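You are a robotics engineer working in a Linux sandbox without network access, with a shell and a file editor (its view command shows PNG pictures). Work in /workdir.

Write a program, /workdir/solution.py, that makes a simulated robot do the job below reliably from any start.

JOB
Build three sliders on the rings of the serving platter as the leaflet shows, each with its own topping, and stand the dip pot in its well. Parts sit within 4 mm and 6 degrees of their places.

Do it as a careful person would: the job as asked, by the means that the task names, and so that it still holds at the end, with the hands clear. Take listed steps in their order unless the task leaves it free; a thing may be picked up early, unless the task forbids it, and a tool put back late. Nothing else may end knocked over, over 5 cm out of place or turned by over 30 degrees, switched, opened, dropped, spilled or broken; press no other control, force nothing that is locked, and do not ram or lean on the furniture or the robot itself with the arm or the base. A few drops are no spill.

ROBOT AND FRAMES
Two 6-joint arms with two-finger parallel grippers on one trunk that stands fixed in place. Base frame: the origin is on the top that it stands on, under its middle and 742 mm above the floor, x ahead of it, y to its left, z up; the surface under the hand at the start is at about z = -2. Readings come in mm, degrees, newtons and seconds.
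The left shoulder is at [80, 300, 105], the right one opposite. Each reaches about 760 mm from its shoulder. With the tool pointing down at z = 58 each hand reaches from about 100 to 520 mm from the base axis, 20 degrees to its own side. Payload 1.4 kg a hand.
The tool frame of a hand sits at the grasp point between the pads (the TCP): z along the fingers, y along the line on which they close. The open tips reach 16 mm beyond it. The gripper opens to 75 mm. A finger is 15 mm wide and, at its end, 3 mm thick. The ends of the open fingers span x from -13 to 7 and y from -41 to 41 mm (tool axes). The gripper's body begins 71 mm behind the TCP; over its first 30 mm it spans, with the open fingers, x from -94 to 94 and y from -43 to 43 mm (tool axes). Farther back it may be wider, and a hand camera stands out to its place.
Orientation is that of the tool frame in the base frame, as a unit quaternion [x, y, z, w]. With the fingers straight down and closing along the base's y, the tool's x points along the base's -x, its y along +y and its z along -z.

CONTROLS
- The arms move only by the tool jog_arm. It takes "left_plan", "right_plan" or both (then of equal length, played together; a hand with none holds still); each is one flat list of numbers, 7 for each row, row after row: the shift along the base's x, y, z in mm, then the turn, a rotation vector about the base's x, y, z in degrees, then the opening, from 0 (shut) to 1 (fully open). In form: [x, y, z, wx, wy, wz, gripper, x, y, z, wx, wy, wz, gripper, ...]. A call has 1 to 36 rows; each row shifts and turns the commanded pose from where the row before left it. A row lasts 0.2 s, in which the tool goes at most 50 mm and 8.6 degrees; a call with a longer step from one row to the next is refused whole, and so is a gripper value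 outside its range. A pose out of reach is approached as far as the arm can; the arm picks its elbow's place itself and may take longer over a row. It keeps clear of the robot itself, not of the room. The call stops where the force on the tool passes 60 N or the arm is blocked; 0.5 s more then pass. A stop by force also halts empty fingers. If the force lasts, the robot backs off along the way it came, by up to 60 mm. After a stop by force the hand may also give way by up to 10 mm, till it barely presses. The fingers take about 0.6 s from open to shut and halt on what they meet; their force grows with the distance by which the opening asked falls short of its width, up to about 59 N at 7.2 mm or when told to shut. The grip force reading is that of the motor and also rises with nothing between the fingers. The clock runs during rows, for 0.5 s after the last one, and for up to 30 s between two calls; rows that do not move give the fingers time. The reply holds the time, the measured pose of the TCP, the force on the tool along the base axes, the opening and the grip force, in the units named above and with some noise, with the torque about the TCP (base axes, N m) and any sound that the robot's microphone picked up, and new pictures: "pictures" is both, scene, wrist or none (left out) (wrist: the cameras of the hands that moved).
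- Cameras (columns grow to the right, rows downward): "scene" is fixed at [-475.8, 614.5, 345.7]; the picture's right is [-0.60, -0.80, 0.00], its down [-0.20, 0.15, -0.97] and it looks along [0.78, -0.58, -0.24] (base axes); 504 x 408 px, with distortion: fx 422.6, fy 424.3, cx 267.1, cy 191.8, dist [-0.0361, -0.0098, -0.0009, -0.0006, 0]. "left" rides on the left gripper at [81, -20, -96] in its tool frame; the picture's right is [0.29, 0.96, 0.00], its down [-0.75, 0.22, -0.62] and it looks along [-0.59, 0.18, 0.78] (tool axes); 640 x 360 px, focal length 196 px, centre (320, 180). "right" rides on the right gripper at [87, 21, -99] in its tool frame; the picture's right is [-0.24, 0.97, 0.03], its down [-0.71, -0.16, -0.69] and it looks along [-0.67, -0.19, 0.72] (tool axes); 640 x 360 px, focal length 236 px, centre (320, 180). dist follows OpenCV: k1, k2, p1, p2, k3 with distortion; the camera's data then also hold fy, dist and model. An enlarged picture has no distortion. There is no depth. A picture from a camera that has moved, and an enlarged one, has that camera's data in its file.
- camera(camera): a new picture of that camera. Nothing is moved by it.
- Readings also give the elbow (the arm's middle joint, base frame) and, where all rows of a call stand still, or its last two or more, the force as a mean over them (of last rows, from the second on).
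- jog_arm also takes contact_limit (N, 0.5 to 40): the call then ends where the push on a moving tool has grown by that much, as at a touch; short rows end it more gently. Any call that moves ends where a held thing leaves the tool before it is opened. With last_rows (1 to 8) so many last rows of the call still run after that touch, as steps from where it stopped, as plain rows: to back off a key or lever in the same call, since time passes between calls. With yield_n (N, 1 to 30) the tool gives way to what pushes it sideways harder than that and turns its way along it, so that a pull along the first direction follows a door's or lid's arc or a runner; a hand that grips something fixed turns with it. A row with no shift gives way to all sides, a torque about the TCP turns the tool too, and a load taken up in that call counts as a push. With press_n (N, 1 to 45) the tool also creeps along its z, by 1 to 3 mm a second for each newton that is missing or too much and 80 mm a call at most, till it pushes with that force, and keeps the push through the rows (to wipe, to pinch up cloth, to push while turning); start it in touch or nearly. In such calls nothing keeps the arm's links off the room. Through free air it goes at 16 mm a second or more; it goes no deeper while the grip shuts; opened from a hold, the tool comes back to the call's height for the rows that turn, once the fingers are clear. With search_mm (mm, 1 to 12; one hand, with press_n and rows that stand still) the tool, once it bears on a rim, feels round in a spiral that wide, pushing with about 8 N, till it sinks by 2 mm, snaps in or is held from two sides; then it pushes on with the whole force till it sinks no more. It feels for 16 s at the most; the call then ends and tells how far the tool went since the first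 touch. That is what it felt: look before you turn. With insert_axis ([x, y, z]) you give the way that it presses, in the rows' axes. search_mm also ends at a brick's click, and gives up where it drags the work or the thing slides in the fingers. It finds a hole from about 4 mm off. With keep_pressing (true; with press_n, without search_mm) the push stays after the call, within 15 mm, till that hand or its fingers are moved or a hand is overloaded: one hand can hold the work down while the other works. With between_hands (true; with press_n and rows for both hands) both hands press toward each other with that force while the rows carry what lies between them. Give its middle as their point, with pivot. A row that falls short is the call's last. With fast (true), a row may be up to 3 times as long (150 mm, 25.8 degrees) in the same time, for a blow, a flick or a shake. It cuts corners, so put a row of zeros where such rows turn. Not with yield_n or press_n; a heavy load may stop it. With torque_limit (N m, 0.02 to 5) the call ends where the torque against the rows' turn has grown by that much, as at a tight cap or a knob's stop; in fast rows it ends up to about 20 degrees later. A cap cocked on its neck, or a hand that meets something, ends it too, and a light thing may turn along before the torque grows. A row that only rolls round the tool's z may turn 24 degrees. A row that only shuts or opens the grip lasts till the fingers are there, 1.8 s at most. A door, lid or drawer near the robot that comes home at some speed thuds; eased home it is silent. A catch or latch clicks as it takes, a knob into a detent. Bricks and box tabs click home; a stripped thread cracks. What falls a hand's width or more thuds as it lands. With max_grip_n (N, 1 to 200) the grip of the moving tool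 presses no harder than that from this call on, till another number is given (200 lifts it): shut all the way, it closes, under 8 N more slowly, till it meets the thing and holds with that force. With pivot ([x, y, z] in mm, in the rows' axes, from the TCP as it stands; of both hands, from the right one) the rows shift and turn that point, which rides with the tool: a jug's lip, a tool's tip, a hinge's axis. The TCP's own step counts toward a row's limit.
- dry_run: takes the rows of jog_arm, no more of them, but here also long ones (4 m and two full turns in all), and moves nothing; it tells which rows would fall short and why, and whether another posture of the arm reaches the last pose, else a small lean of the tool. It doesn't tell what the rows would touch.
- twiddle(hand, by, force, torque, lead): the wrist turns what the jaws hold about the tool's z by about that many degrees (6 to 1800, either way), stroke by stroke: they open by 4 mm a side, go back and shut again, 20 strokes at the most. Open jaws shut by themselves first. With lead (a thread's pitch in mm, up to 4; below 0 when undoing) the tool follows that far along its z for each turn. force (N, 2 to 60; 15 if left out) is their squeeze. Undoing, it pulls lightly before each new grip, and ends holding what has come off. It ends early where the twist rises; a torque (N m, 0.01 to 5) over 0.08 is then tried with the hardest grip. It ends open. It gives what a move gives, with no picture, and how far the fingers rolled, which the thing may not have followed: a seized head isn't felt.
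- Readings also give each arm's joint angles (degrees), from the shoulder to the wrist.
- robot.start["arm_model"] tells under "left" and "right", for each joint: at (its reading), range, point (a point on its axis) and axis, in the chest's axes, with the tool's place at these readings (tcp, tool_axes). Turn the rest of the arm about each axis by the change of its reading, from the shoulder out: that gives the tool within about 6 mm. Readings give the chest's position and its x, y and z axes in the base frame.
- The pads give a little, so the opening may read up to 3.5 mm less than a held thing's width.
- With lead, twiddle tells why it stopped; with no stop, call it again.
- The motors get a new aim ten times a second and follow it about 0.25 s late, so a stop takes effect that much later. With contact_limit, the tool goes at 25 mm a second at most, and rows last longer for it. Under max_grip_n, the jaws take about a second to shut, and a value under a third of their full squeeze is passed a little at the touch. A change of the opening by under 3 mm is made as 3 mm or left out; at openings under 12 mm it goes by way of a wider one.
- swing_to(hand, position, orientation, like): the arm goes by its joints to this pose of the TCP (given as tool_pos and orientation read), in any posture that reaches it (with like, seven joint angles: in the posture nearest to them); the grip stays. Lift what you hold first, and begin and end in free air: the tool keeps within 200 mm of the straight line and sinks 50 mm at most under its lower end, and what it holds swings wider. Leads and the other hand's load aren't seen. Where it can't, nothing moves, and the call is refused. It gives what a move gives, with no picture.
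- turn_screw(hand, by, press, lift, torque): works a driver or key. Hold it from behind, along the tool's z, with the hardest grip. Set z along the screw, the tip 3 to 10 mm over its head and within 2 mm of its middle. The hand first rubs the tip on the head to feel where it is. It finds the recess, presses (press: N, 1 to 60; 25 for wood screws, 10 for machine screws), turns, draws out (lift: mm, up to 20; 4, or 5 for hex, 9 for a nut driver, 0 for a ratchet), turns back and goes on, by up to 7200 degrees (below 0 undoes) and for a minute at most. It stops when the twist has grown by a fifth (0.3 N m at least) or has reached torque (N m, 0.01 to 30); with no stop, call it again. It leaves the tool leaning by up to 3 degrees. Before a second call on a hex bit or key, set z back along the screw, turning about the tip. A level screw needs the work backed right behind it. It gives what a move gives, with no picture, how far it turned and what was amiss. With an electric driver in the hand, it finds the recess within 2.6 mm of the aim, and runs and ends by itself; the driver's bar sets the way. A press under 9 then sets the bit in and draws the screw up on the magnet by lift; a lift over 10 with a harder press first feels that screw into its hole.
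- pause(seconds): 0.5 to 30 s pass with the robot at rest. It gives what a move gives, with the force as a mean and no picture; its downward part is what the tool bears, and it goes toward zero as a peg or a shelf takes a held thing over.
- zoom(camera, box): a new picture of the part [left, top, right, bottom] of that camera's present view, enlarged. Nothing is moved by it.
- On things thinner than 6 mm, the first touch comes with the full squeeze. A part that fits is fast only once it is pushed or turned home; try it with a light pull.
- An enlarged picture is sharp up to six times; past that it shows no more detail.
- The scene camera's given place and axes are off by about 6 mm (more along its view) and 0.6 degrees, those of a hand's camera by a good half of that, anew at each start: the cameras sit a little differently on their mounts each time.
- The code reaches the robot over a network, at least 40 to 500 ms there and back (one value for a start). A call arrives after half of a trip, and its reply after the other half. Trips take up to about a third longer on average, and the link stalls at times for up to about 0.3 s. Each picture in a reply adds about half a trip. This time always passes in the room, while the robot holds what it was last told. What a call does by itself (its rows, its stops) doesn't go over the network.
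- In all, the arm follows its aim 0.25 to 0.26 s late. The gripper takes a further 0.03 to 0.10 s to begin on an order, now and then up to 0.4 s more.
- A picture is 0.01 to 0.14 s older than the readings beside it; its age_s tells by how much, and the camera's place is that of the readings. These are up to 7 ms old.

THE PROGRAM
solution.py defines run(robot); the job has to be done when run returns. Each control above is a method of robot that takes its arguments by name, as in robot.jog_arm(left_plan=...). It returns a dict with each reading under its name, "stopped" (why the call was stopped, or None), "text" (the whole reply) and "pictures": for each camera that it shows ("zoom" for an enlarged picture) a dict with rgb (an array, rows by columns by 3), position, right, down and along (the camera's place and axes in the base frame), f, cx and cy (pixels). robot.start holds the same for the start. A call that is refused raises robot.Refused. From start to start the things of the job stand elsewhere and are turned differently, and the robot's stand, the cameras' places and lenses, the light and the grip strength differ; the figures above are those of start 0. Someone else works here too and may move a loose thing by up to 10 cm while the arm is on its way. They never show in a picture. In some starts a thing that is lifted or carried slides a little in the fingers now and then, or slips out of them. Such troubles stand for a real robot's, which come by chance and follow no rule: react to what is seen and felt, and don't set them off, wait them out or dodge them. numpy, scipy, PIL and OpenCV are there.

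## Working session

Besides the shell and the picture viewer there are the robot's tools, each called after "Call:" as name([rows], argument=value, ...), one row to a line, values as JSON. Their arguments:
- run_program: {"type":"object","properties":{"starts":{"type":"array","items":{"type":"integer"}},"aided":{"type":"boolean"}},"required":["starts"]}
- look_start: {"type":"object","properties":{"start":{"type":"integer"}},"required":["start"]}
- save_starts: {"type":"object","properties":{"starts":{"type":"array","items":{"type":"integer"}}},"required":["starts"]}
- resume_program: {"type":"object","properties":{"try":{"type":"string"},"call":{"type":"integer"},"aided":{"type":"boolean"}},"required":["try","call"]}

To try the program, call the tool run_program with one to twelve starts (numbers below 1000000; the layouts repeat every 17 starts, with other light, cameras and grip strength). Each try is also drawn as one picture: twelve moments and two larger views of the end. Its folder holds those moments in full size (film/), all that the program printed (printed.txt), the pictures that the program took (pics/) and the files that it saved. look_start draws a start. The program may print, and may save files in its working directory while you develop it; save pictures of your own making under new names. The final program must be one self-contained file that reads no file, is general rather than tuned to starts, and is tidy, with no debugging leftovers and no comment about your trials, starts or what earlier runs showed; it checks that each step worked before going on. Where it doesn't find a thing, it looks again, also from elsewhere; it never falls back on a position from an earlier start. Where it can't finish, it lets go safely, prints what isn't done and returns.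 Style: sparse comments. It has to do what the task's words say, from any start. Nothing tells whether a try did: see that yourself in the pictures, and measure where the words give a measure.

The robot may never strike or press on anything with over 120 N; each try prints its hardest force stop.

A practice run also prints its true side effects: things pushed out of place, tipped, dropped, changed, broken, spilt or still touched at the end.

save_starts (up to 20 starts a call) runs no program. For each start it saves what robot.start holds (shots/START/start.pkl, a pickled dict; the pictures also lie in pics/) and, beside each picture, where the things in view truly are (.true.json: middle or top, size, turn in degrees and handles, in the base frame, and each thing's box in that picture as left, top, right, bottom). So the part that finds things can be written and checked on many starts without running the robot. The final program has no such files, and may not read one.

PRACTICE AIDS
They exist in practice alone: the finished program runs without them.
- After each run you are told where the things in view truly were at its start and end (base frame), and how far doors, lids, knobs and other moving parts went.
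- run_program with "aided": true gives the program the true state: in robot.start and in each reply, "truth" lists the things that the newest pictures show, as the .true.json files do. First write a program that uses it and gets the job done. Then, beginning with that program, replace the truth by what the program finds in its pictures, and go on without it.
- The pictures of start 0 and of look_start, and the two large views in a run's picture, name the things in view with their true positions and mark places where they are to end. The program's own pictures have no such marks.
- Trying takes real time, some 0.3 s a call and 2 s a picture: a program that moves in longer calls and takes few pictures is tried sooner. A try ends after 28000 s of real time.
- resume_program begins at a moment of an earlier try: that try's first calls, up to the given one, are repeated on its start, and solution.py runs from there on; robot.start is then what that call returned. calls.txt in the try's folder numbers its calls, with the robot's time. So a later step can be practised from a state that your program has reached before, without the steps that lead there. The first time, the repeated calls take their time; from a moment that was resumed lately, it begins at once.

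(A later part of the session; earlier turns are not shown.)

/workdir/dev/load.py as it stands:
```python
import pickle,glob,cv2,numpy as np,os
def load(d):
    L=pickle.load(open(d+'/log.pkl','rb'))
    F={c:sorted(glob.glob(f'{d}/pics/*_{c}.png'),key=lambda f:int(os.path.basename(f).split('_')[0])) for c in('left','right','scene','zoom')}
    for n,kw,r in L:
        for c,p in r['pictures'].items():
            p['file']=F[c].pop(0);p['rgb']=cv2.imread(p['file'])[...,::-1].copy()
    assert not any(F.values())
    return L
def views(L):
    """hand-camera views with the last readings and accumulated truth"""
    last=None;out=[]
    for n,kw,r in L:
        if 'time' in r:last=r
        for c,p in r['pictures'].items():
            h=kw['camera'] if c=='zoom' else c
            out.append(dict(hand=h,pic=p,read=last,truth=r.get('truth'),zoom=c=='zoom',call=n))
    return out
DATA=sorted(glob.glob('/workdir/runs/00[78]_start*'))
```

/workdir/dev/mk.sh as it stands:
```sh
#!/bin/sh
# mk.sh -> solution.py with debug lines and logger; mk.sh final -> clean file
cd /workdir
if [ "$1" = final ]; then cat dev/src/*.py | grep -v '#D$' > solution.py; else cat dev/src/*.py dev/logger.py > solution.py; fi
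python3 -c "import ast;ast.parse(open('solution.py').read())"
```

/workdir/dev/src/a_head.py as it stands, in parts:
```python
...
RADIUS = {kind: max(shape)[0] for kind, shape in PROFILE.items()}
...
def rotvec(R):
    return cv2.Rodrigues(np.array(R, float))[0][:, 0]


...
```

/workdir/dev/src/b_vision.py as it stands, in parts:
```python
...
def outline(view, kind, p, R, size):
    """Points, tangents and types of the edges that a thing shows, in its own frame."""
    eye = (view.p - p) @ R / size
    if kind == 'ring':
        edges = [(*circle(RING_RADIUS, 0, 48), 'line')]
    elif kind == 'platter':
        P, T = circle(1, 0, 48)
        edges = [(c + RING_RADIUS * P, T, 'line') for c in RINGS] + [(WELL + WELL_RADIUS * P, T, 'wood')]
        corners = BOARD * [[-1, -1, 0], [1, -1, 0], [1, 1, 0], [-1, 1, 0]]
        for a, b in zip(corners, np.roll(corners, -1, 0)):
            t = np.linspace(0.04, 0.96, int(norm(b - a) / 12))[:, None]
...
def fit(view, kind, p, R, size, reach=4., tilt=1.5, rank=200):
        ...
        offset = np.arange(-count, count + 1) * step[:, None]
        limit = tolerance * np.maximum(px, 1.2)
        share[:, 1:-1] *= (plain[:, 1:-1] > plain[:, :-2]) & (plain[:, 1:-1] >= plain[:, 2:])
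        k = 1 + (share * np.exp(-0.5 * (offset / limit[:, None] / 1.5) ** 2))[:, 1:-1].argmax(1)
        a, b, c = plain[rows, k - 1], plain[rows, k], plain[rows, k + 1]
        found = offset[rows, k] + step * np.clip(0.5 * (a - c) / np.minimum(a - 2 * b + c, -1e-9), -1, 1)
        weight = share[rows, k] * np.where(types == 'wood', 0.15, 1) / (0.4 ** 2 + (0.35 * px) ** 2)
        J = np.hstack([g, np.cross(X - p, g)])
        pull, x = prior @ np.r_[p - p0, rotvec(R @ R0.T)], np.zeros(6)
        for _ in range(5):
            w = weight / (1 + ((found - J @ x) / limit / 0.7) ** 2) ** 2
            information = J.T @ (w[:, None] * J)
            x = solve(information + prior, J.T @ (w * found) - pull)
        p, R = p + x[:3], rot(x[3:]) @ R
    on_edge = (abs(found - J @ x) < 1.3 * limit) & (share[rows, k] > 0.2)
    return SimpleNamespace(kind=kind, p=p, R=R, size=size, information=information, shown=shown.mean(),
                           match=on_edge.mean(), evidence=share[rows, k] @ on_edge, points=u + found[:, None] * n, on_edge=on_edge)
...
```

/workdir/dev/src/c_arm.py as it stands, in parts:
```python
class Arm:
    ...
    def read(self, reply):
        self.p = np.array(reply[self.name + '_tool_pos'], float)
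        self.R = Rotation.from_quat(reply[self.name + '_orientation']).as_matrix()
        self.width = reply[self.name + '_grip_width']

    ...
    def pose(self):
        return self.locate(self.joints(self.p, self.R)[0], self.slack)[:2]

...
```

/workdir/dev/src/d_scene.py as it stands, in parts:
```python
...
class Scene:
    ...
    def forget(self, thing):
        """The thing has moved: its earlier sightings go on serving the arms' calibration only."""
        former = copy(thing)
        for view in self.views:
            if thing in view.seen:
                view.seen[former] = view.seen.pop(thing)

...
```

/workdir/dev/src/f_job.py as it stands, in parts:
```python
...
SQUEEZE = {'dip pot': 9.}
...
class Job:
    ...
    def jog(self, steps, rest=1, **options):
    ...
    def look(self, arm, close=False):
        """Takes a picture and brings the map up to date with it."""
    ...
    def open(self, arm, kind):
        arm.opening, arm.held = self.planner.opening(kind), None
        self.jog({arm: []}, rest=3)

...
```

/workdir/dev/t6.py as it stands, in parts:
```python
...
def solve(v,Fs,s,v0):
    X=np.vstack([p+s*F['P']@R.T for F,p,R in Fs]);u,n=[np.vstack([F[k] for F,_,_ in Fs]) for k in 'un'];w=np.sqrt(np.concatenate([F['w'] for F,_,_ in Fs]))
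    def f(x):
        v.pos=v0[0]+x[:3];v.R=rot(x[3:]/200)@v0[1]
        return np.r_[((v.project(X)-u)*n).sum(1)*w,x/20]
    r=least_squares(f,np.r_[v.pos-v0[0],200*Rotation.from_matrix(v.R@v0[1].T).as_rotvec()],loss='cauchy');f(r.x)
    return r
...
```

```bash
cd /workdir && cat dev/src/e_plan.py dev/src/f_job.py
```

```text
TILTS = (0, 10, 20, 28)
TIP_HEIGHT = {'dip pot': 17., 'bottom bun': 3.5, 'patty': 3.}


def hand_points(arm, width):
    """Points on the fingers, the gripper's body, the wrist and the camera, in the tool frame."""
    points = []
    for side in (-1, 1):
        sections = finger(width, side)
        rings = np.concatenate([np.linspace(a, b, 7) for a, b in zip(sections[:4], sections[1:])])
        points.append(np.linspace(rings[:, [0, 3]], rings[:, [1, 2]], 5).reshape(-1, 3))
    points.append(list(product((-125, -90), (-40, 0, 40), (-150,))))
    points.append(arm.eye + np.array(list(product((-15, 0, 15), (-15, 0, 15), (-35, -18, 0)))) @ arm.eye_axes.T)
    return np.vstack(points)


class Planner:
    """Chooses how to hold a part, and how high to travel, so that the hand touches nothing else."""

    def __init__(self, scene):
        self.scene = scene

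    def opening(self, kind):
        return min(75., 2 * RADIUS[kind] * self.scene.size + 12)

    def obstacles(self, X, ignore=None):
        """For each thing, how far the points are outside its footprint, and the height of its top."""
        scene = self.scene
        for part in scene.parts:
            if part is not ignore:
                yield apart(X, part.p) - RADIUS[part.kind] * scene.size, scene.top(part)
        yield (abs((X - scene.platter.p) @ scene.platter.R) - scene.size * BOARD)[..., :2].max(-1), scene.platter.p[2]

    def clearance(self, X, foot, ignore):
        gaps = [np.maximum(outside, X[:, 2] - top).min() for outside, top in self.obstacles(X, ignore)
                if top > foot[2] + 2]
        # The leaflet leans back from somewhere behind the work.
        leaflet = max(440, foot[0] + 50) + 0.52 * (X[:, 2] - self.scene.common[0]) - X[:, 0]
        return min(*gaps, leaflet.min())

    def grip_pose(self, kind, foot, axes, yaw, tilt):
        R = attitude(yaw, tilt)
        offset = -R @ [-2 + 0.07 * tilt, 0, 14]
        offset[2] = TIP_HEIGHT.get(kind, 2.5) - (finger(0, 1)[0] @ R[2]).min()
        return foot + axes @ offset, axes @ R

    def approach(self, arm, part, foot, axes, tilt, height, avoid=()):
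        """The best way for this arm to hold the part at this place: its cost and its yaw."""
        bearing, points, options = arm.bearing(foot), hand_points(arm, self.opening(part.kind)), []
        for turn in range(-100, 101, 10) if apart(foot, arm.base) < 620 else ():
            p, R = self.grip_pose(part.kind, foot, axes, bearing + turn, tilt)
            X = p + points @ R.T
            gap = self.clearance(X, foot, part)
            if gap > -3 and apart(X, arm.base).min() > 95 and norm(X[:, :2], axis=1).min() > 75:
                tried = sum(20 * (abs(bearing + turn - yaw) < 35) for other, yaw in avoid if other is arm)
                options.append(((turn / 45) ** 2 + max(0, 8 - gap) ** 2 / 3 + tried, bearing + turn, p, R))
        for cost, yaw, p, R in sorted(options, key=lambda o: o[0]):
            ends = p, p + max(height - foot[2], 0) * UP
            if all(arm.joints(e, R)[1] > -15 for e in ends) and all(arm.reading_for(e, R)[2] > 2.5 for e in ends):
                return cost, yaw
        return np.inf, None

    def direct(self, part, source, axes, target, avoid=()):
        """The best single carry."""
        height = max([self.scene.top(p) for p in self.scene.parts] + [source[2], target[2]]) + 14
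        best = SimpleNamespace(cost=np.inf)
        for tilt, arm in product(TILTS, self.scene.arms):
            cost = (tilt / 14) ** 2
            if cost < best.cost:
                place_cost = self.approach(arm, part, target, np.eye(3), tilt, height)[0]
                if cost + place_cost < best.cost:
                    pick_cost, yaw = self.approach(arm, part, source, axes, tilt, height, avoid)
                    if cost + place_cost + pick_cost < best.cost:
                        best = SimpleNamespace(cost=cost + place_cost + pick_cost, part=part, arm=arm, tilt=tilt,
                                               yaw=yaw, stop=None)
        return best

    def route(self, part, target, avoid):
        """The next carry: to the target, or to a free place on the platter from which the other arm goes on."""
        scene, axes = self.scene, lean(part.R[:, 2])
        best = self.direct(part, part.p, axes, target, avoid)
        for x in (-112, 116, -65, -25):
            stop = np.array([x, 45., 0])
            spot = scene.spot(stop)
            if best.cost > 6 and all(apart(p.p, spot) > 64 * scene.size for p in scene.parts):
                first = self.direct(part, part.p, axes, spot, avoid)
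                first.cost += 6 + self.direct(part, spot, np.eye(3), target).cost
                if first.cost < best.cost:
                    best, first.stop = first, stop
        return best

    def travel_height(self, arm, p, R):
        """The least height of the tool at which it can swing over to this pose."""
        points = hand_points(arm, max(arm.width, arm.opening))[::3]
        if arm.held:
            points = np.vstack([points, arm.held.p + self.scene.size * CLOUD[arm.held.part.kind][::5] @ arm.held.R.T])
        X = np.vstack([at * [1, 1, 0] + points @ axes.T for at, axes in sweep(arm, *arm.pose(), p, R, 40)])
        floor = np.full(len(X), self.scene.common[0] + TRAY_RIM)
        for outside, top in self.obstacles(X):
            floor = np.where(outside < 12, np.maximum(floor, top), floor)
        return (floor - X[:, 2]).max() + 13


def sweep(arm, p0, R0, p1, R1, n):
    """Poses of an eased move that goes round the arm's base."""
    def polar(p, R):
        bearing = arm.bearing(p) * DEG
        turn = np.angle((R[1, 1] - 1j * R[0, 1]) / np.exp(1j * bearing))
        return np.array([bearing, apart(p, arm.base), p[2], bearing + turn])

    a, b = polar(p0, R0), polar(p1, R1)
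    tip, poses = rotvec(rot((a[3] - b[3]) * UP) @ R1 @ R0.T), []
    for t in (1 - np.cos(np.linspace(0, np.pi, n + 1))) / 2:
        bearing, reach, z, yaw = a + t * (b - a)
        poses.append((arm.base + rot(bearing * UP) @ [reach, 0, z], rot((yaw - a[3]) * UP) @ rot(t * tip) @ R0))
    return poses


SURVEY = [(25, 290, 140), (15, 160, 145), (-45, 160, 145), (-25, 290, 140)]
SEARCH = [(0, 220, 140), (-50, 280, 140), (-70, 220, 140), (-40, 340, 135), (-15, 340, 135), (40, 220, 140),
          (-20, 160, 145), (20, 340, 135), (-65, 350, 135), (-90, 200, 140)]
PARKED = (35, 180, 145)
SQUEEZE = {'dip pot': 9.}
IN_WELL = 3


class Job:
    def __init__(self, robot):
        self.robot = robot
        self.arms = [Arm(name, robot.start) for name in ('left', 'right')]
        self.scene = Scene(self.arms)
        self.planner = Planner(self.scene)

    # Moving

    def jog(self, steps, rest=1, **options):
        plans = {arm.name + '_plan': [float(v) for row in rows + [[0] * 6] * rest for v in (*row, arm.opening / 75)]
                 for arm, rows in steps.items()}
        reply = self.robot.jog_arm(**plans, **options)
        for arm in self.arms:
            arm.read(reply)
        if reply['stopped'] or any('reach' in k or 'sound' in k for k in reply): print('   !!', reply['stopped'], [(k, v) for k, v in reply.items() if 'reach' in k or 'sound' in k])  #D
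        return reply

    def move(self, goals, stride=42., **options):
        """Moves hands to true poses, by at most stride mm a row."""
        ends = {arm: arm.reading_for(*pose)[:2] for arm, pose in goals.items()}
        for n in range(1, 35):
            steps = {}
            for arm, end in ends.items():
                poses = sweep(arm, arm.p, arm.R, *end, n)
                steps[arm] = [np.r_[q - p, rotvec(S @ R.T) / DEG] for (p, R), (q, S) in zip(poses, poses[1:])]
            if all(norm(row[:3]) <= stride and norm(row[3:]) <= 8.4 for rows in steps.values() for row in rows):
                return self.jog(steps, **options)
        self.move({arm: sweep(arm, *arm.pose(), *pose, 2)[1] for arm, pose in goals.items()}, stride)
        return self.move(goals, stride, **options)

    def lower(self, arm, p, R, across, short, tries=4):
        """Goes down to a pose in shrinking steps. Never back up: the joints' friction makes that inexact."""
        for _ in range(tries):
            now = arm.pose()[0]
            gap = now[2] - p[2]
            if apart(now, p) < across and gap < short:
                break
            self.move({arm: (p + (gap if gap < short else 3.5 * (gap > 8)) * UP, R)}, 8.)
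            print('      lower', arm.pose()[0] - p, rotvec(arm.pose()[1] @ R.T) / DEG)  #D

    def travel(self, arm, p, R):
        """Up, over and down to a pose. False if the held part is lost on the way."""
        start_p, start_R = arm.pose()
        height = self.planner.travel_height(arm, p, R)
        legs = [(np.r_[p[:2], max(height, p[2])], R)]
        if start_p[2] < height - 3:
            legs.insert(0, (np.r_[start_p[:2], height + 2], start_R))
        if p[2] < height - 3:
            legs.append((p, R))
        for pose in legs:
            for _ in range(3):
                self.move({arm: pose}, 28. if arm.held else 42.)
                print('      travel', pose[0], arm.pose()[0] - pose[0], arm.width)  #D
                if arm.held and not self.gripping(arm):
                    return False
                if norm(arm.pose()[0] - pose[0]) < 8:
                    break
        return True

    def park(self, arm):
        p, R = arm.station(*PARKED)
        if norm(arm.pose()[0] - p) > 30:
            self.travel(arm, p, R)

    def make_room(self, arm):
        self.park(self.arms[arm is self.arms[0]])

    # Looking

    def picture(self, arm, close=False):
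        if not close:
            return self.robot.camera(camera=arm.name)['pictures'][arm.name]
        view = View(self.robot.start['pictures'][arm.name])
        view.p, view.R = arm.eye, arm.eye_axes
        middle, half = view.project(np.array([0, 0, 16.])), np.array([16, 9]) * round(view.f / 26)
        box = [int(v) for v in (*(middle - half), *(middle + half))]
        return self.robot.zoom(camera=arm.name, box=box)['pictures']['zoom']

    def look(self, arm, close=False):
        """Takes a picture and brings the map up to date with it."""
        scene = self.scene
        for old in scene.views[:-4]:
            old.image = old.cover = None
        view = scene.add(arm, self.picture(arm, close))
        view.absent = scene.update(view)
        print('   look', len(scene.views), close, [t.kind[:3] for t in view.seen], 'absent', [t.kind for t in view.absent], view.slack[:3], round(scene.size, 4))  #D
        for part in [] if close else [thing for thing in view.absent if thing in scene.parts]:
            found = scene.discover(view, [part.kind])
            if found:
                print('   moved', part.kind, part.p, found.p)  #D
                scene.parts[scene.parts.index(part)] = found
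        return view

    def calibrate_cameras(self):
        shifts = {arm: [] for arm in self.arms}
        for station in SURVEY + SEARCH[:1]:
            self.move({arm: arm.station(*station) for arm in self.arms}, rest=2)
            for arm in self.arms:
                view = View(self.picture(arm, close=True))
                view.p, view.R = arm.stated_eye, arm.eye_axes
                shift, score = fingertips(view, arm.width)
                print('   tips', arm.name, shift, round(score, 2))  #D
                if score > 0.4:
                    shifts[arm].append(shift)
            if all(len(found) >= 2 for found in shifts.values()):
                break
        for arm, found in shifts.items():
            if not found:
                raise Unfinished(f'the {arm.name} camera does not show the fingertips')
            arm.eye = arm.stated_eye + np.median(found, 0)

    def survey(self):
        scene = self.scene
        self.calibrate_cameras()
        for arm in self.arms:
            scene.add(arm, self.robot.start['pictures'][arm.name])
            arm.opening = 0.
        for station in SURVEY:
            reply = self.move({arm: arm.station(*station) for arm in self.arms}, rest=2, pictures='wrist')
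            for arm in self.arms:
                scene.add(arm, reply['pictures'][arm.name])
        stations = list(SEARCH)
        while True:
            self.move({arm: arm.station(*PARKED) for arm in self.arms})
            missing = scene.take_stock()
            print('stock', missing, scene.common[:3], scene.size)  #D
            if not missing:
                return
            if not stations:
                raise Unfinished('not found: ' + ', '.join(missing))
            for arm in self.arms:
                for station in stations[:3]:
                    reply = self.move({arm: arm.station(*station)}, rest=2, pictures='wrist')
                    scene.add(arm, reply['pictures'][arm.name])
                self.move({arm: arm.station(*PARKED)})
            del stations[:3]

    def search(self, near):
        """Looks for the parts that are off the map, beginning near a point."""
        scene = self.scene
        stops = [(arm, arm.station(*station)) for arm in self.arms for station in SURVEY + SEARCH]
        stops.sort(key=lambda stop: apart(stop[1][0] - 40 * stop[1][1][:, 0], near))
        for arm, pose in stops:
            self.make_room(arm)
            self.travel(arm, *pose)
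            view = self.look(arm)
            while scene.missing() and (found := scene.discover(view, scene.missing())):
                print('   found', found.kind, found.p, found.R[:, 2])  #D
                scene.parts.append(found)
            if not scene.missing():
                return
        raise Unfinished('not found again: ' + ', '.join(scene.missing()))

    # Handling

    def gripping(self, arm):
        return arm.width > arm.held.width - 12

    def open(self, arm, kind):
        arm.opening, arm.held = self.planner.opening(kind), None
        self.jog({arm: []}, rest=3)

    def rise(self, arm, by):
        p, R = arm.pose()
        self.move({arm: (p + by * UP, R)}, 15.)

    def measure_held(self, arm, view):
        """Updates where the part sits in the fingers. False if it is not seen there."""
        held, scene = arm.held, self.scene
        p, R = view.hand_p + view.hand_R @ held.p, view.hand_R @ held.R
        found = fit(view, held.part.kind, p, R, held.size, 8., 8.)
        if not confirmed(view, found):
            print('   held part not seen', found and found.match)  #D
            return False
        held.p, held.R = (found.p - view.hand_p) @ view.hand_R, view.hand_R.T @ found.R
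        print('   held', held.p, rotvec(lean(found.R[:, 2])) / DEG, round(found.match, 2), arm.width)  #D
        return True

    def pick(self, plan):
        """Takes the part up. False if it has moved away or is not held afterwards."""
        scene, arm, part = self.scene, plan.arm, plan.part

        def goal(above=0.):
            p, R = self.planner.grip_pose(part.kind, part.p, lean(part.R[:, 2]), plan.yaw, plan.tilt)
            return p + above * UP, R

        planned = part.p
        over = HEIGHT[part.kind] * scene.size - TIP_HEIGHT.get(part.kind, 2.5)
        self.make_room(arm)
        arm.opening = self.planner.opening(part.kind)
        self.travel(arm, *goal(max(over + 16, 36)))
        for above, close in ((over + 4, False), (0, True)):
            if part not in self.look(arm, close).seen:
                if part in scene.parts:
                    scene.parts.remove(part)
                return False
            if apart(part.p, planned) > 10:
                return False
            self.lower(arm, *goal(above), 2., 5. if above else 0.8)
        self.look(arm, True)
        self.lower(arm, *goal(), 2., 0.8, 2)
        print('   grasp', part.kind, arm.pose()[0] - goal()[0])  #D
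        arm.opening = 0.
        self.jog({arm: []}, rest=4, max_grip_n=SQUEEZE.get(part.kind, 4.5))
        print('   width', arm.width, 2 * RADIUS[part.kind] * scene.size)  #D
        scene.forget(part)
        view = self.look(arm, True)
        if part not in view.seen or abs(arm.width - 2 * RADIUS[part.kind] * scene.size) > 8:
            self.open(arm, part.kind)
            return False
        scene.parts.remove(part)
        arm.held = SimpleNamespace(part=part, p=(part.p - view.hand_p) @ view.hand_R, R=view.hand_R.T @ part.R,
                                   size=norm(part.p - view.p) / norm(view.seen[part].d), width=arm.width)
        print('   held', arm.held.p, round(arm.held.size / scene.size, 4))  #D
        self.rise(arm, 20)
        if self.gripping(arm) and self.measure_held(arm, self.look(arm, True)):
            return True
        self.open(arm, part.kind)
        return False

    def put(self, plan, point):
        """Sets the held part down at a point of the platter's frame. Gives the part as it then lies."""
        scene, arm, kind = self.scene, plan.arm, plan.part.kind
        held, spot = arm.held, scene.spot(point)
        yaw = self.planner.approach(arm, plan.part, spot, np.eye(3), plan.tilt, spot[2] + 40)[1]
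        if yaw is None:
            yaw = arm.bearing(spot)

        def goal(above):
            R = attitude(yaw, plan.tilt)
            R = lean(R @ held.R[:, 2]).T @ R
            return scene.spot(point) + above * UP - R @ held.p, R

        brim = max(-point[2], 0) * scene.size
        if not self.travel(arm, *goal(brim + 20)):
            self.open(arm, kind)
            return None
        self.look(arm)
        self.measure_held(arm, self.look(arm, True))
        self.lower(arm, *goal(brim + 5), 2., 5.)
        self.look(arm)
        self.measure_held(arm, self.look(arm, True))
        self.lower(arm, *goal(brim + 3), 0.6 if brim else 1., 2., 6)
        self.lower(arm, *goal(0.3), 1.5, 1.2, 3)
        print('   release', kind, arm.pose()[0] - goal(0)[0])  #D
        self.open(arm, kind)
        part = Thing(kind, scene.spot(point), np.eye(3), on_platter(point[2]))
        scene.parts.append(part)
        self.rise(arm, HEIGHT[kind] + 16)
        if part not in self.look(arm).seen:
            scene.parts.remove(part)
            return None
        print('   placed', kind, (part.p - scene.spot(point)) @ scene.platter.R)  #D
        return part

    def serve(self, kind, place, point):
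        scene, avoid, near = self.scene, [], self.scene.spot(point)
        for _ in range(8):
            if scene.missing():
                self.search(near)
            loose = [p for p in scene.parts if p.kind == kind and p.place is None]
            loose = [p for p in loose if apart(p.p, scene.spot(point)) < 62] or loose
            plan = min((self.planner.route(p, scene.spot(point), avoid) for p in loose), key=lambda r: r.cost)
            if plan.cost == np.inf:
                raise Unfinished(f'no way to carry the {kind} to its place')
            print('PLAN', kind, place, plan.arm.name, plan.part.p, 'tilt', plan.tilt, 'turn', round(plan.yaw - plan.arm.bearing(plan.part.p)), 'cost', round(plan.cost, 1), plan.stop)  #D
            if not self.pick(plan):
                near = plan.part.p
                continue
            part = self.put(plan, point if plan.stop is None else plan.stop)
            near = plan.arm.pose()[0]
            if part and apart(part.p, scene.spot(point)) < 2.6:
                part.place = place
                return
        raise Unfinished(f'the {kind} does not come to lie in its place')

    def build(self):
        self.survey()
        scene = self.scene
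        self.serve('dip pot', IN_WELL, WELL - WELL_DEPTH * UP)
        heights = np.zeros(3)
        for layer in LAYERS:
            source = np.mean([p.p for p in scene.parts if p.kind in layer], 0)
            for ring in sorted(range(3), key=lambda i: -apart(scene.spot(RINGS[i]), source)):
                self.serve(layer[ring], ring, RINGS[ring] + heights[ring] * UP)
                heights[ring] += HEIGHT[layer[ring]]
        for arm in self.arms:
            self.park(arm)


def run(robot):
    job = Job(robot)
    try:
        job.build()
        print('The platter is complete.')
    except Unfinished as reason:
        print('Not done:', reason)
```

```bash
cd /workdir && cat dev/logger.py; echo ------; cat dev/ev.py; echo ------; cat dev/ov.py; echo -----; cat dev/env.py; echo -----; cat dev/replay.py; echo ----; echo; cat runs/012_start0/out.txt | head -120; ls runs/012_start0
```

```text
# ---- development logger ----
import pickle as _pk, traceback as _tb
_LOG = []
np.set_printoptions(precision=1, suppress=True, linewidth=200)
_run = run
class _Spy:
    def __init__(s, r):
        s._r = r; s.start = r.start; s.Refused = r.Refused; s._keep('start', {}, r.start)
    def _keep(s, n, kw, r):
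        d = dict(r); d['pictures'] = {c: {a: b for a, b in p.items() if a != 'rgb'} for c, p in r.get('pictures', {}).items()}
        _LOG.append((n, kw, d))
    def __getattr__(s, n):
        f = getattr(s._r, n)
        def g(**kw):
            try: r = f(**kw)
            except s.Refused as e:
                _LOG.append((n, kw, {'refused': str(e), 'pictures': {}})); raise
            s._keep(n, kw, r); return r
        return g
_SNAP = []
_update = Scene.update
def _upd(self, view):
    pre = (view.p, view.R, [(t.kind, t.p, t.R) for t in self.parts])
    r = _update(self, view); h = view.arm.held
    _SNAP.append(dict(n=len(self.views), call=len(_LOG) - 1, arm=view.arm.name, p=view.p, R=view.R, hand_p=view.hand_p, hand_R=view.hand_R, width=view.width, common=self.common.copy(), pre=pre,
        parts=[(t.kind, t.p, t.R, t.rest, t in view.seen) for t in self.parts], platter=(self.platter.p, self.platter.R), held=h and (h.part.kind, h.p, h.R, h.size)))
    return r
Scene.update = _upd
def run(robot):
    import contextlib
    with open('out.txt', 'w') as f, contextlib.redirect_stdout(f):
        try: _run(_Spy(robot))
        except Exception: print(_tb.format_exc())
    _pk.dump(_SNAP, open('snap.pkl', 'wb'))
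    _pk.dump(_LOG, open('log.pkl', 'wb'))
    print(open('out.txt').read()[-80:])
------
import sys,pickle,numpy as np,re,glob
np.set_printoptions(precision=1,suppress=True,linewidth=200)
for d in sys.argv[1:]:
    o=open(d+'/out.txt').read();L=pickle.load(open(d+'/log.pkl','rb'))
    c=lambda w:o.count(w)
    print(d.split('/')[-1],'|',o.strip().split('\n')[-1][:70],'| plans',c('PLAN'),'stock',c('stock'),'moved',c('moved'),'found',c('found '),'shift',c('shifted'),'!!',c('!!'),'notseen',c('not seen'),'t',[r['time'] for _,_,r in L if 'time' in r][-1])
    T=None
    for n,kw,r in L:
        if r['pictures'] and r.get('truth') and any(t['name'].startswith('serv') for t in r['truth']):T=r['truth']
    if not T:continue
    P=[t for t in T if t['name'].startswith('serv')][0];s=P['size'][0]/300;a=np.radians(P['yaw']);R=np.array([[np.cos(a),-np.sin(a)],[np.sin(a),np.cos(a)]])
    G=np.array([[-97,-32],[0,-32],[97,-32],[48.4,44]])*s;out=[[],[],[],[]]
    for t in sorted([t for t in T if 'centre' in t],key=lambda t:t['centre'][2]):
        if t['name'].split()[-1] in('bun','patty','slice','pot'):
            e=np.linalg.norm((np.array(t['centre'][:2])-P['centre'][:2])@R-G,axis=1)
            if e.min()<30:out[e.argmin()].append(f"{t['name'][:3]} {e.min():.1f}"+(f"/{t['tilt']}°" if t['tilt'] else ''))
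    print('     ',' | '.join(' '.join(x) for x in out))
------
from env import *
ims=[]
for a in sys.argv[2:]:
    if '_' in a:SN=snaps('runs/'+a)
    else:ims.append(overlay(SN[int(a)]))
cv2.imwrite('dev/m1.png',mont(ims,int(sys.argv[1]),1 if int(sys.argv[1])<3 else .8))
-----
import sys,glob,time;sys.path.insert(0,'/workdir/dev')
from load import *; from mont import mont
for f in sorted(glob.glob('/workdir/dev/src/*.py')):exec(compile(open(f).read(),f,'exec'))
np.set_printoptions(precision=2,suppress=True,linewidth=200)
def dots(im,U,col,k=1,r=12):
    for u in U: cv2.circle(im,tuple(map(int,np.clip(((u+.5)*k-.5)*16,-1e6,1e6))),r,col,-1,cv2.LINE_AA,4)
def show(v,k=1,g=.7): return cv2.resize(np.uint8(255*(v.image[...,::-1]/255)**g),None,fx=k,fy=k,interpolation=cv2.INTER_CUBIC)
def drawfit(im,f,k=1):dots(im,f.points[f.on_edge],(0,255,0),k);dots(im,f.points[~f.on_edge],(0,0,255),k)
def label(im,u,t):cv2.putText(im,t,(int(u[0])-20,int(u[1])),0,.4,(255,255,0),1,cv2.LINE_AA)
def snaps(d,f=None):
    L=pickle.load(open(d+'/log.pkl','rb'));SN=pickle.load(open(f or d+'/snap.pkl','rb'))
    F={c:sorted(glob.glob(f'{d}/pics/*_{c}.png'),key=lambda f:int(os.path.basename(f).split('_')[0])) for c in('left','right','scene','zoom')}
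    for n,kw,r in L:
        for c,p in r['pictures'].items():p['file']=F[c].pop(0) if F[c] else None
    for sn in SN:
        (c,p),=L[sn['call']][2]['pictures'].items();sn['pic']=p;sn['zoom']=c=='zoom';sn['file']=p['file'];sn['truth']=L[sn['call']][2].get('truth')
    return {sn['n']:sn for sn in SN}
def restore(sn):
    v=View({**sn['pic'],'rgb':cv2.imread(sn['file'])[...,::-1]});S=Scene([]);S.common=sn['common']
    for k in('p','R','hand_p','hand_R','width'):setattr(v,k,sn[k])
    h=sn['held'];v.arm=SimpleNamespace(held=h and SimpleNamespace(part=Thing(h[0],None,None,None),p=h[1],R=h[2],size=h[3]))
    S.parts=[Thing(*t[:4]) for t in sn['parts']];S.platter=Thing('platter',*sn['platter'],on_platter());S.mask(v);return S,v
def overlay(sn,k=1):
    S,v=restore(sn);im=show(v,k);h=v.arm.held
    for kind,p,R,s,rank in [(t.kind,t.p,t.R,S.size,v.rank.get(t,0)) for t in S.parts+[S.platter] if t is S.platter or not S.covered(t)]+([(h.part.kind,v.hand_p+v.hand_R@h.p,v.hand_R@h.R,h.size,200)] if h else []):
        f=fit(v,kind,p,R,s,8.,1.5,rank)
        if f and norm(p-v.p)<400:
            drawfit(im,f,k);label(im,f.points.mean(0)*k,f'{kind[:3]} m{f.match:.2f} s{f.shown:.2f} L{likeness(v,f,rank):.2f}')
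    label(im,(25,12),str(sn['n']));return im
def light(d):
    L=pickle.load(open(d+'/log.pkl','rb'))
    for p in L[0][2]['pictures'].values():p['rgb']=np.zeros((2,2,3))
    return L
-----
import sys,os,pickle;sys.path.insert(0,'/workdir/dev')
from load import load
d=os.path.abspath(sys.argv[1]);L=load(d)
class R:
    class Refused(Exception):pass
    start=L[0][2];i=0
    def __getattr__(s,n):
        def f(**kw):
            s.i+=1;assert L[s.i][0]==n,(s.i,n,L[s.i][0]);return L[s.i][2]
        return f
src=open('/workdir/solution.py').read();os.makedirs('/tmp/rp',exist_ok=True);os.chdir('/tmp/rp');exec(src);run(R())
----

   tips left [5.7 1.2 1.3] 0.61
   tips right [-1.5 -0.8 -5.5] 0.68
   tips left [5.6 1.2 1.4] 0.43
   tips right [-1.5 -0.8 -5.5] 0.69
platter evidence [410. 666.]
stock [] [0.7 3.7 0.9] 0.93437991354084
PLAN dip pot 3 right [ 385.  -181.2    4.3] tilt 20 turn 0 cost 2.0 None
      travel [ 379.9 -183.    73.8] [-3.6  0.6 -1. ] 60.3
   look 11 False ['top', 'dip', 'top', 'pla'] absent [] [ 0.2 -0.6 -0. ] 0.9354
      lower [0.1 0.2 3.9] [-0.2 -0.4 -0.2]
   look 12 True ['dip'] absent [] [ 0.1 -0.2 -0.1] 0.9356
      lower [ 1.2 -0.1  5.5] [ 0.3 -0.2  0.1]
      lower [-0.6  0.5 -0.2] [0.1 0.1 0.3]
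   look 13 True ['dip'] absent [] [-0.   0.1  0.1] 0.9357
   grasp dip pot [-0.7  1.  -0. ]
   width 47.0 48.65859871905104
   look 14 True ['dip'] absent [] [-0.  0.  0.] 0.9359
   held [ 6.8  0.2 32.3] 0.9895
   look 15 True [] absent [] [0. 0. 0.] 0.9359
   held [ 7.2  0.  32.9] [-0.5  0.9 -0. ] 0.98 47.0
      travel [ 382.3 -181.    66. ] [ 0.2 -0.2  0. ] 47.0
      travel [322.   98.8  70.8] [0.8 1.1 3.7] 47.0
   look 16 False ['pat', 'bot', 'bot', 'pat', 'pla'] absent [] [-0.2 -0.2  0.1] 0.9405
   look 17 True ['pat', 'pla'] absent [] [-0.2 -0.   0. ] 0.9404
   held [ 7.4  0.4 31.8] [ 1.2 -0.4  0. ] 0.86 47.0
      lower [-2.3 -3.3  3.5] [-0.6  0.7 -0.1]
      lower [-1.6  0.8  3. ] [-0.   0.2  0.2]
   look 18 False ['pat', 'bot', 'bot', 'pat', 'pla'] absent [] [-0.2 -0.   0. ] 0.9409
   look 19 True ['pat', 'pla'] absent [] [-0.2  0.3 -0.2] 0.9406
   held [ 7.   0.3 33.1] [-0.4  0.9  0. ] 0.95 47.0
      lower [ 0.  -0.2 -3.9] [-0.5  0.5  0.2]
      lower [-0.1 -1.2  1.5] [-0.3  0.1  0. ]
      lower [0.8 0.7 0.7] [ 0.3 -0.3  0.3]
   release dip pot [0.8 0.7 1. ]
   look 20 False ['pat', 'bot', 'bot', 'top', 'dip', 'pla'] absent [] [-0.7  0.1 -0.3] 0.9404
   placed dip pot [-0.5  1.   0. ]
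PLAN bottom bun 2 left [213.  451.2   4.9] tilt 0 turn 10 cost 0.0 None
      travel [ 207.5 -403.2  145. ] [ 1.  -1.8  1.2] 61.0
      travel [211.8 449.6  60.4] [-1.  -3.7  2.2] 67.0
   look 21 False ['bot', 'bot', 'pat', 'pat'] absent [] [ 0.1 -0.3 -0.1] 0.9403
      lower [1.7 0.7 3.6] [-0.2  0.1  0.1]
   look 22 True ['bot'] absent [] [0.2 0.3 0.1] 0.9403
      lower [0.2 0.3 3.4] [-0.1  0.   0.2]
      lower [-0.8 -0.8 -0.9] [0.1 0.1 0.2]
   look 23 True ['bot'] absent [] [-0.  -0.1  0.1] 0.9407
   grasp bottom bun [-1.1 -1.3 -0.6]
   width 42.5 54.558688425207805
   look 24 True ['bot'] absent [] [-0. -0.  0.] 0.9408
PLAN bottom bun 2 left [215.4 449.8   4.2] tilt 0 turn 10 cost 0.0 None
      travel [209.2 449.5  50.4] [ 1.9  1.8 -1.7] 66.2
      travel [214.2 448.2  59.7] [-1.  -0.4  0.2] 66.2
   look 25 False ['bot', 'bot', 'pat', 'pat'] absent [] [ 0.   0.2 -0.4] 0.94
      lower [-1.3 -0.7  5.6] [0.  0.4 0.4]
      lower [-0.1  0.4  0.4] [ 0.5 -0.2  0.1]
   look 26 True ['bot'] absent [] [ 0.4 -0.7  0.1] 0.94
      lower [-0.3  0.3  3.4] [-0.3  0.1 -0.1]
      lower [ 0.1 -0.4 -0.6] [-0.3  0.1 -0.4]
   look 27 True ['bot'] absent [] [ 0.2 -0.4  0.2] 0.9404
   grasp bottom bun [ 0.2 -0.6 -0.3]
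   width 42.5 54.54548967149186
   look 28 True ['bot'] absent [] [-0.  0. -0.] 0.9404
PLAN bottom bun 2 left [217.2 448.5   4.1] tilt 0 turn 10 cost 0.0 None
      travel [212.5 450.5  50.2] [ 1.8  1.4 -2.2] 66.6
      travel [216.  446.9  59.6] [-2.1 -0.1  0.1] 66.6
   shifted bottom bun [-2.3  5.4 -4. ] 180.52865185164654
   look 29 False ['bot', 'pat', 'pat', 'bot'] absent [] [-0.3  0.3 -0.3] 0.9401
      lower [ 0.5 -1.5  6.1] [0.  0.2 0.5]
      lower [-1.7  0.2 -0.6] [0.1 0.1 0.2]
   look 30 True ['bot'] absent [] [-0.1  0.1  0.2] 0.9402
      lower [0.6 1.3 4.6] [ 0.1 -0.1 -0.1]
      lower [-0.3 -0.1 -0.3] [-0.  -0.  -0.3]
   look 31 True ['bot'] absent [] [-0.2  0.2  0.2] 0.9405
   grasp bottom bun [-0.6  0.3 -0.1]
   width 40.3 54.54792631577801
   look 32 True ['bot'] absent [] [-0.   0.  -0.1] 0.9404
PLAN bottom bun 2 left [216.7 449.6   4. ] tilt 0 turn 10 cost 0.0 None
      travel [213.4 452.3  50.2] [-0.   1.5 -1.7] 66.2
      travel [215.5 448.   59.5] [-0.1 -1.   0.3] 66.2
   shifted bottom bun [-2.   4.1 -2.9] 179.41073388265136
   look 33 False ['bot', 'pat', 'pat', 'bot'] absent [] [-0.2  0.2 -0.3] 0.9402
      lower [ 0.9 -0.9  6. ] [-0.   0.1  0.6]
      lower [ 0.  -0.6 -0.8] [ 0.1 -0.1 -0. ]
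   look 34 True ['bot'] absent [] [-0.  -0.2  0.2] 0.9402
      lower [0.  0.5 4.4] [ 0.  -0.1 -0.1]
      lower [-0.6  0.2 -0.3] [-0.1 -0.1  0.1]
   look 35 True ['bot'] absent [] [ 0.1 -0.2  0.2] 0.9406
   grasp bottom bun [-0.5 -0.1 -0.1]
   width 41.1 54.55266234109423
   look 36 True ['bot'] absent [] [ 0.   0.  -0.2] 0.9404
PLAN bottom bun 2 left [215.2 449.5   3.9] tilt 0 turn 10 cost 0.0 None
      travel [211.9 454.1  50.1] [ 1.8  2.3 -1.6] 66.2
      travel [214.  447.9  59.4] [-0.2 -0.4  0.1] 66.2
   shifted bottom bun [-1.5  5.3 -3.2] 180.24134885240605
   look 37 False ['bot', 'pat', 'pat', 'bot'] absent [] [-0.1  0.2 -0.2] 0.9402
      lower [-0.9 -1.6  5.2] [-0.2  0.1  0.6]
      lower [-0.2 -1.4 -0.7] [0.1 0.1 0. ]
   look 38 True ['bot'] absent [] [-0.1 -0.   0.2] 0.9403
      lower [0.6 0.5 3.7] [-0.1 -0.1 -0. ]
      lower [-0.   0.1  0.8] [ 0.1 -0.1 -0. ]
   look 39 True ['bot'] absent [] [ 0.1 -0.2  0.3] 0.9406
      lower [ 0.1 -0.1 -0.2] [-0.1  0.1  0.1]
   grasp bottom bun [ 0.1 -0.1 -0.2]
   width 39.2 54.55401441883151
   look 40 True ['bot'] absent [] [-0.   0.  -0.1] 0.9405
PLAN bottom bun 2 left [215.8 451.7   3.8] tilt 0 turn 10 cost 0.0 None
      travel [211.6 454.9  50. ] [ 1.3  1.  -1.8] 66.2
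      travel [214.7 450.1  59.3] [-0.8  1.   0.5] 66.2
   shifted bottom bun [-1.6  3.6 -3.4] 178.99260779901246
   look 41 False ['bot', 'pat', 'pat', 'bot'] absent [] [-0.1  0.2 -0.1] 0.9404
      lower [-1.1 -0.9  6.8] [0.1 0.1 0.4]
      lower [-0.  -0.2 -0.3] [0.1 0.1 0.3]
   look 42 True ['bot'] absent [] [ 0.  -0.5  0.2] 0.9402
      lower [ 0.2 -0.1  3.6] [ 0.1 -0.1  0.2]
      lower [ 0.1  0.6 -0.6] [-0.  -0.   0.1]
   look 43 True ['bot'] absent [] [ 0.  -0.4  0.3] 0.9405
   grasp bottom bun [ 0.1  0.2 -0.4]
   width 39.6 54.549383760738095
   look 44 True [] absent ['bottom bun'] [0. 0. 0.] 0.9405
PLAN bottom bun 2 left [213.2 458.2   3.6] tilt 0 turn 0 cost 0.0 None
      travel [211.9 456.8  49.8] [ 0.8  0.9 -1.3] 67.0
calls.txt
film
film.png
log.pkl
out.txt
pics
printed.txt
snap.pkl
solution.py
```

View /workdir/start0/pics/000_scene.png

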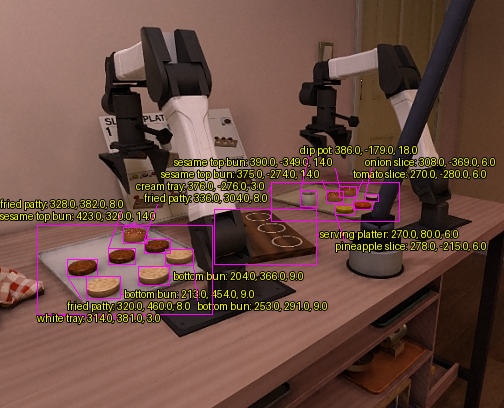

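```bash
cd /workdir && python3 - <<'E'
import re
def sub(f,a,b,n=1):
    s=open(f).read();assert s.count(a)>=1,(f,a);open(f,'w').write(s.replace(a,b) if n==0 else s.replace(a,b,n))
sub('dev/src/b_vision.py',"eye = (view.p - p) @ R / size","eye = solve(R, view.p - p) / size")
sub('dev/src/b_vision.py',"rotvec(R @ R0.T)], np.zeros(6)","rotvec(R @ inv(R0))], np.zeros(6)")
sub('dev/src/f_job.py',"""        arm.opening = 0.
        self.jog({arm: []}, rest=4, max_grip_n=SQUEEZE.get(part.kind, 4.5))
        print('   width', arm.width, 2 * RADIUS[part.kind] * scene.size)  #D
        scene.forget(part)
        view = self.look(arm, True)
        if part not in view.seen or abs(arm.width - 2 * RADIUS[part.kind] * scene.size) > 8:
""","""        across = 2 * RADIUS[part.kind] * scene.size
        arm.opening = across - 7
        reply = self.jog({arm: []}, rest=4, max_grip_n=SQUEEZE.get(part.kind, 4.))
        print('   width', part.kind, round(arm.width - across, 1), reply[arm.name + '_gripper_force'])  #D
        scene.forget(part)
        closing = arm.pose()[1][:, 1]
        part.R = (np.eye(3) - max(0, 1 - (arm.width + 1.5) / across) * np.outer(closing, closing)) @ part.R
        view = self.look(arm, True)
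        if part not in view.seen:
""")
sub('dev/src/f_job.py',"return arm.width > arm.held.width - 12","return True")
E
cat > dev/ed.py <<'E'
def sub(f,a,b,n=1):
    f='/workdir/dev/src/'+[x for x in __import__('os').listdir('/workdir/dev/src') if x.startswith(f)][0]
    s=open(f).read();assert s.count(a)>=1,(f,a);assert n==0 or s.count(a)==1,(f,a,s.count(a));open(f,'w').write(s.replace(a,b))
E
dev/mk.sh; python3 - <<'E'
import pickle
L=pickle.load(open('/workdir/runs/012_start0/log.pkl','rb'))
for i,(n,kw,r) in enumerate(L):
    if 'max_grip_n' in kw: print(i,kw['max_grip_n'],r['left_grip_width'],r['left_gripper_force'],r['right_grip_width'],r['right_gripper_force'],r['time']-L[i-1][2].get('time',0))
print(L[30][2].keys());print(L[30][2]['text'])
E
```

```text
19 9.0 0.0 39.8 47.0 11.8 47.7
45 4.5 42.5 4.4 61.0 0.1 83.3
57 4.5 42.5 12.0 61.0 0.1 96.4
69 4.5 40.3 3.9 61.0 0.1 110.1
81 4.5 41.1 2.9 61.0 0.2 123.8
94 4.5 39.2 5.6 61.0 0.0 3.1999999999999886
106 4.5 39.6 12.6 61.0 0.0 152.0
118 4.5 38.9 4.0 61.0 0.1 166.0
129 4.5 38.9 5.2 61.0 0.1 178.8
dict_keys(['stopped', 'text', '2.22 times; it has an f, cx and cy of its own', 'truth', 'pictures'])
2.22 times; it has an f, cx and cy of its own
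```

Call:
run_program(starts=[0,1], aided=true)

```text
start 0: the program ran to its end; ended at 285 s after 243 calls; force stops 0; side effects: sb heel0 broken; picture: runs/013_start0/film.png
truly, at the start (base frame, mm): serving platter middle [270.0, 80.0, 6.0], turned -17.0 degrees; bottom bun middle [213.0, 454.0, 9.0], turned -145.0 degrees; fried patty middle [320.0, 460.0, 8.0], turned -84.0 degrees; tomato slice middle [270.0, -280.0, 6.0], turned 22.0 degrees; sesame top bun middle [423.0, 320.0, 14.0], turned 149.0 degrees; bottom bun middle [204.0, 366.0, 9.0], turned 16.0 degrees; fried patty middle [328.0, 382.0, 8.0], turned -34.0 degrees; onion slice middle [308.0, -369.0, 6.0], turned -29.0 degrees; sesame top bun middle [375.0, -274.0, 14.0], turned -150.0 degrees; bottom bun middle [253.0, 291.0, 9.0], turned 72.0 degrees; fried patty middle [336.0, 304.0, 8.0], turned 16.0 degrees; pineapple slice middle [278.0, -215.0, 6.0], turned 21.0 degrees; sesame top bun middle [390.0, -349.0, 14.0], turned -59.0 degrees; dip pot middle [386.0, -179.0, 18.0], turned -52.0 degrees; cream tray middle [376.0, -276.0, 3.0], turned -79.0 degrees; white tray middle [314.0, 381.0, 3.0], turned -84.0 degrees
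truly, at the end (base frame, mm): serving platter middle [270.0, 80.0, 6.0], turned -17.0 degrees; bottom bun middle [343.0, 29.0, 22.0], turned 120.0 degrees; fried patty middle [320.0, 460.0, 8.0], turned -84.0 degrees; tomato slice middle [270.0, -280.0, 6.0], turned 22.0 degrees; sesame top bun middle [423.0, 320.0, 14.0], turned 149.0 degrees; bottom bun middle [204.0, 366.0, 9.0], turned 16.0 degrees; fried patty middle [328.0, 382.0, 8.0], turned -34.0 degrees; onion slice middle [308.0, -369.0, 6.0], turned -29.0 degrees; sesame top bun middle [375.0, -274.0, 14.0], turned -150.0 degrees; bottom bun middle [253.0, 291.0, 9.0], turned 72.0 degrees; fried patty middle [336.0, 304.0, 8.0], turned 16.0 degrees; pineapple slice middle [278.0, -215.0, 6.0], turned 21.0 degrees; sesame top bun middle [390.0, -349.0, 14.0], turned -59.0 degrees; dip pot middle [325.0, 107.0, 26.0], turned -16.0 degrees; cream tray middle [376.0, -276.0, 3.0], turned -79.0 degrees; slider platter leaflet middle [607.0, 99.0, 130.0], turned -84.0 degrees
bun [-9.4  2.5  0.6]
Not done: the bottom bun does not come to lie in its place

start 1: the program ran to its end; ended at 17 s after 15 calls; force stops 0; side effects: none; picture: runs/013_start1/film.png
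truly, at the start (base frame, mm): serving platter middle [251.0, 17.0, 2.0], turned -44.0 degrees; bottom bun middle [255.0, 424.0, 5.0], turned 77.0 degrees; fried patty middle [345.0, 416.0, 4.0], turned -91.0 degrees; tomato slice middle [233.0, 242.0, 2.0], turned -155.0 degrees; sesame top bun middle [419.0, 279.0, 11.0], turned 18.0 degrees; bottom bun middle [253.0, 317.0, 5.0], turned 155.0 degrees; fried patty middle [344.0, 337.0, 4.0], turned -41.0 degrees; onion slice middle [254.0, -417.0, 2.0], turned -42.0 degrees; sesame top bun middle [337.0, -340.0, 11.0], turned 169.0 degrees; bottom bun middle [237.0, -343.0, 5.0], turned -175.0 degrees; fried patty middle [342.0, 259.0, 4.0], turned 9.0 degrees; pineapple slice middle [260.0, -259.0, 2.0], turned 8.0 degrees; sesame top bun middle [338.0, -428.0, 11.0], turned -91.0 degrees; dip pot middle [372.0, -265.0, 15.0], turned 100.0 degrees; cream tray middle [341.0, -341.0, -2.0], turned -92.0 degrees; white tray middle [330.0, 338.0, -2.0], turned -91.0 degrees
truly, at the end (base frame, mm): serving platter middle [251.0, 17.0, 2.0], turned -44.0 degrees; bottom bun middle [255.0, 424.0, 5.0], turned 77.0 degrees; fried patty middle [345.0, 416.0, 4.0], turned -91.0 degrees; tomato slice middle [233.0, 242.0, 2.0], turned -155.0 degrees; sesame top bun middle [419.0, 279.0, 11.0], turned 18.0 degrees; bottom bun middle [253.0, 317.0, 5.0], turned 155.0 degrees; fried patty middle [344.0, 337.0, 4.0], turned -41.0 degrees; onion slice middle [254.0, -417.0, 2.0], turned -42.0 degrees; sesame top bun middle [337.0, -340.0, 11.0], turned 169.0 degrees; bottom bun middle [237.0, -343.0, 5.0], turned -175.0 degrees; fried patty middle [342.0, 259.0, 4.0], turned 9.0 degrees; pineapple slice middle [260.0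, -259.0, 2.0], turned 8.0 degrees; sesame top bun middle [338.0, -428.0, 11.0], turned -91.0 degrees; dip pot middle [372.0, -265.0, 15.0], turned 100.0 degrees; white tray middle [330.0, 338.0, -2.0], turned -91.0 degrees; cream tray middle [341.0, -341.0, -2.0], turned -92.0 degrees
ght [-0.4 -4.1 -2.5] 0.6
Not done: the left camera does not show the fingertips
```

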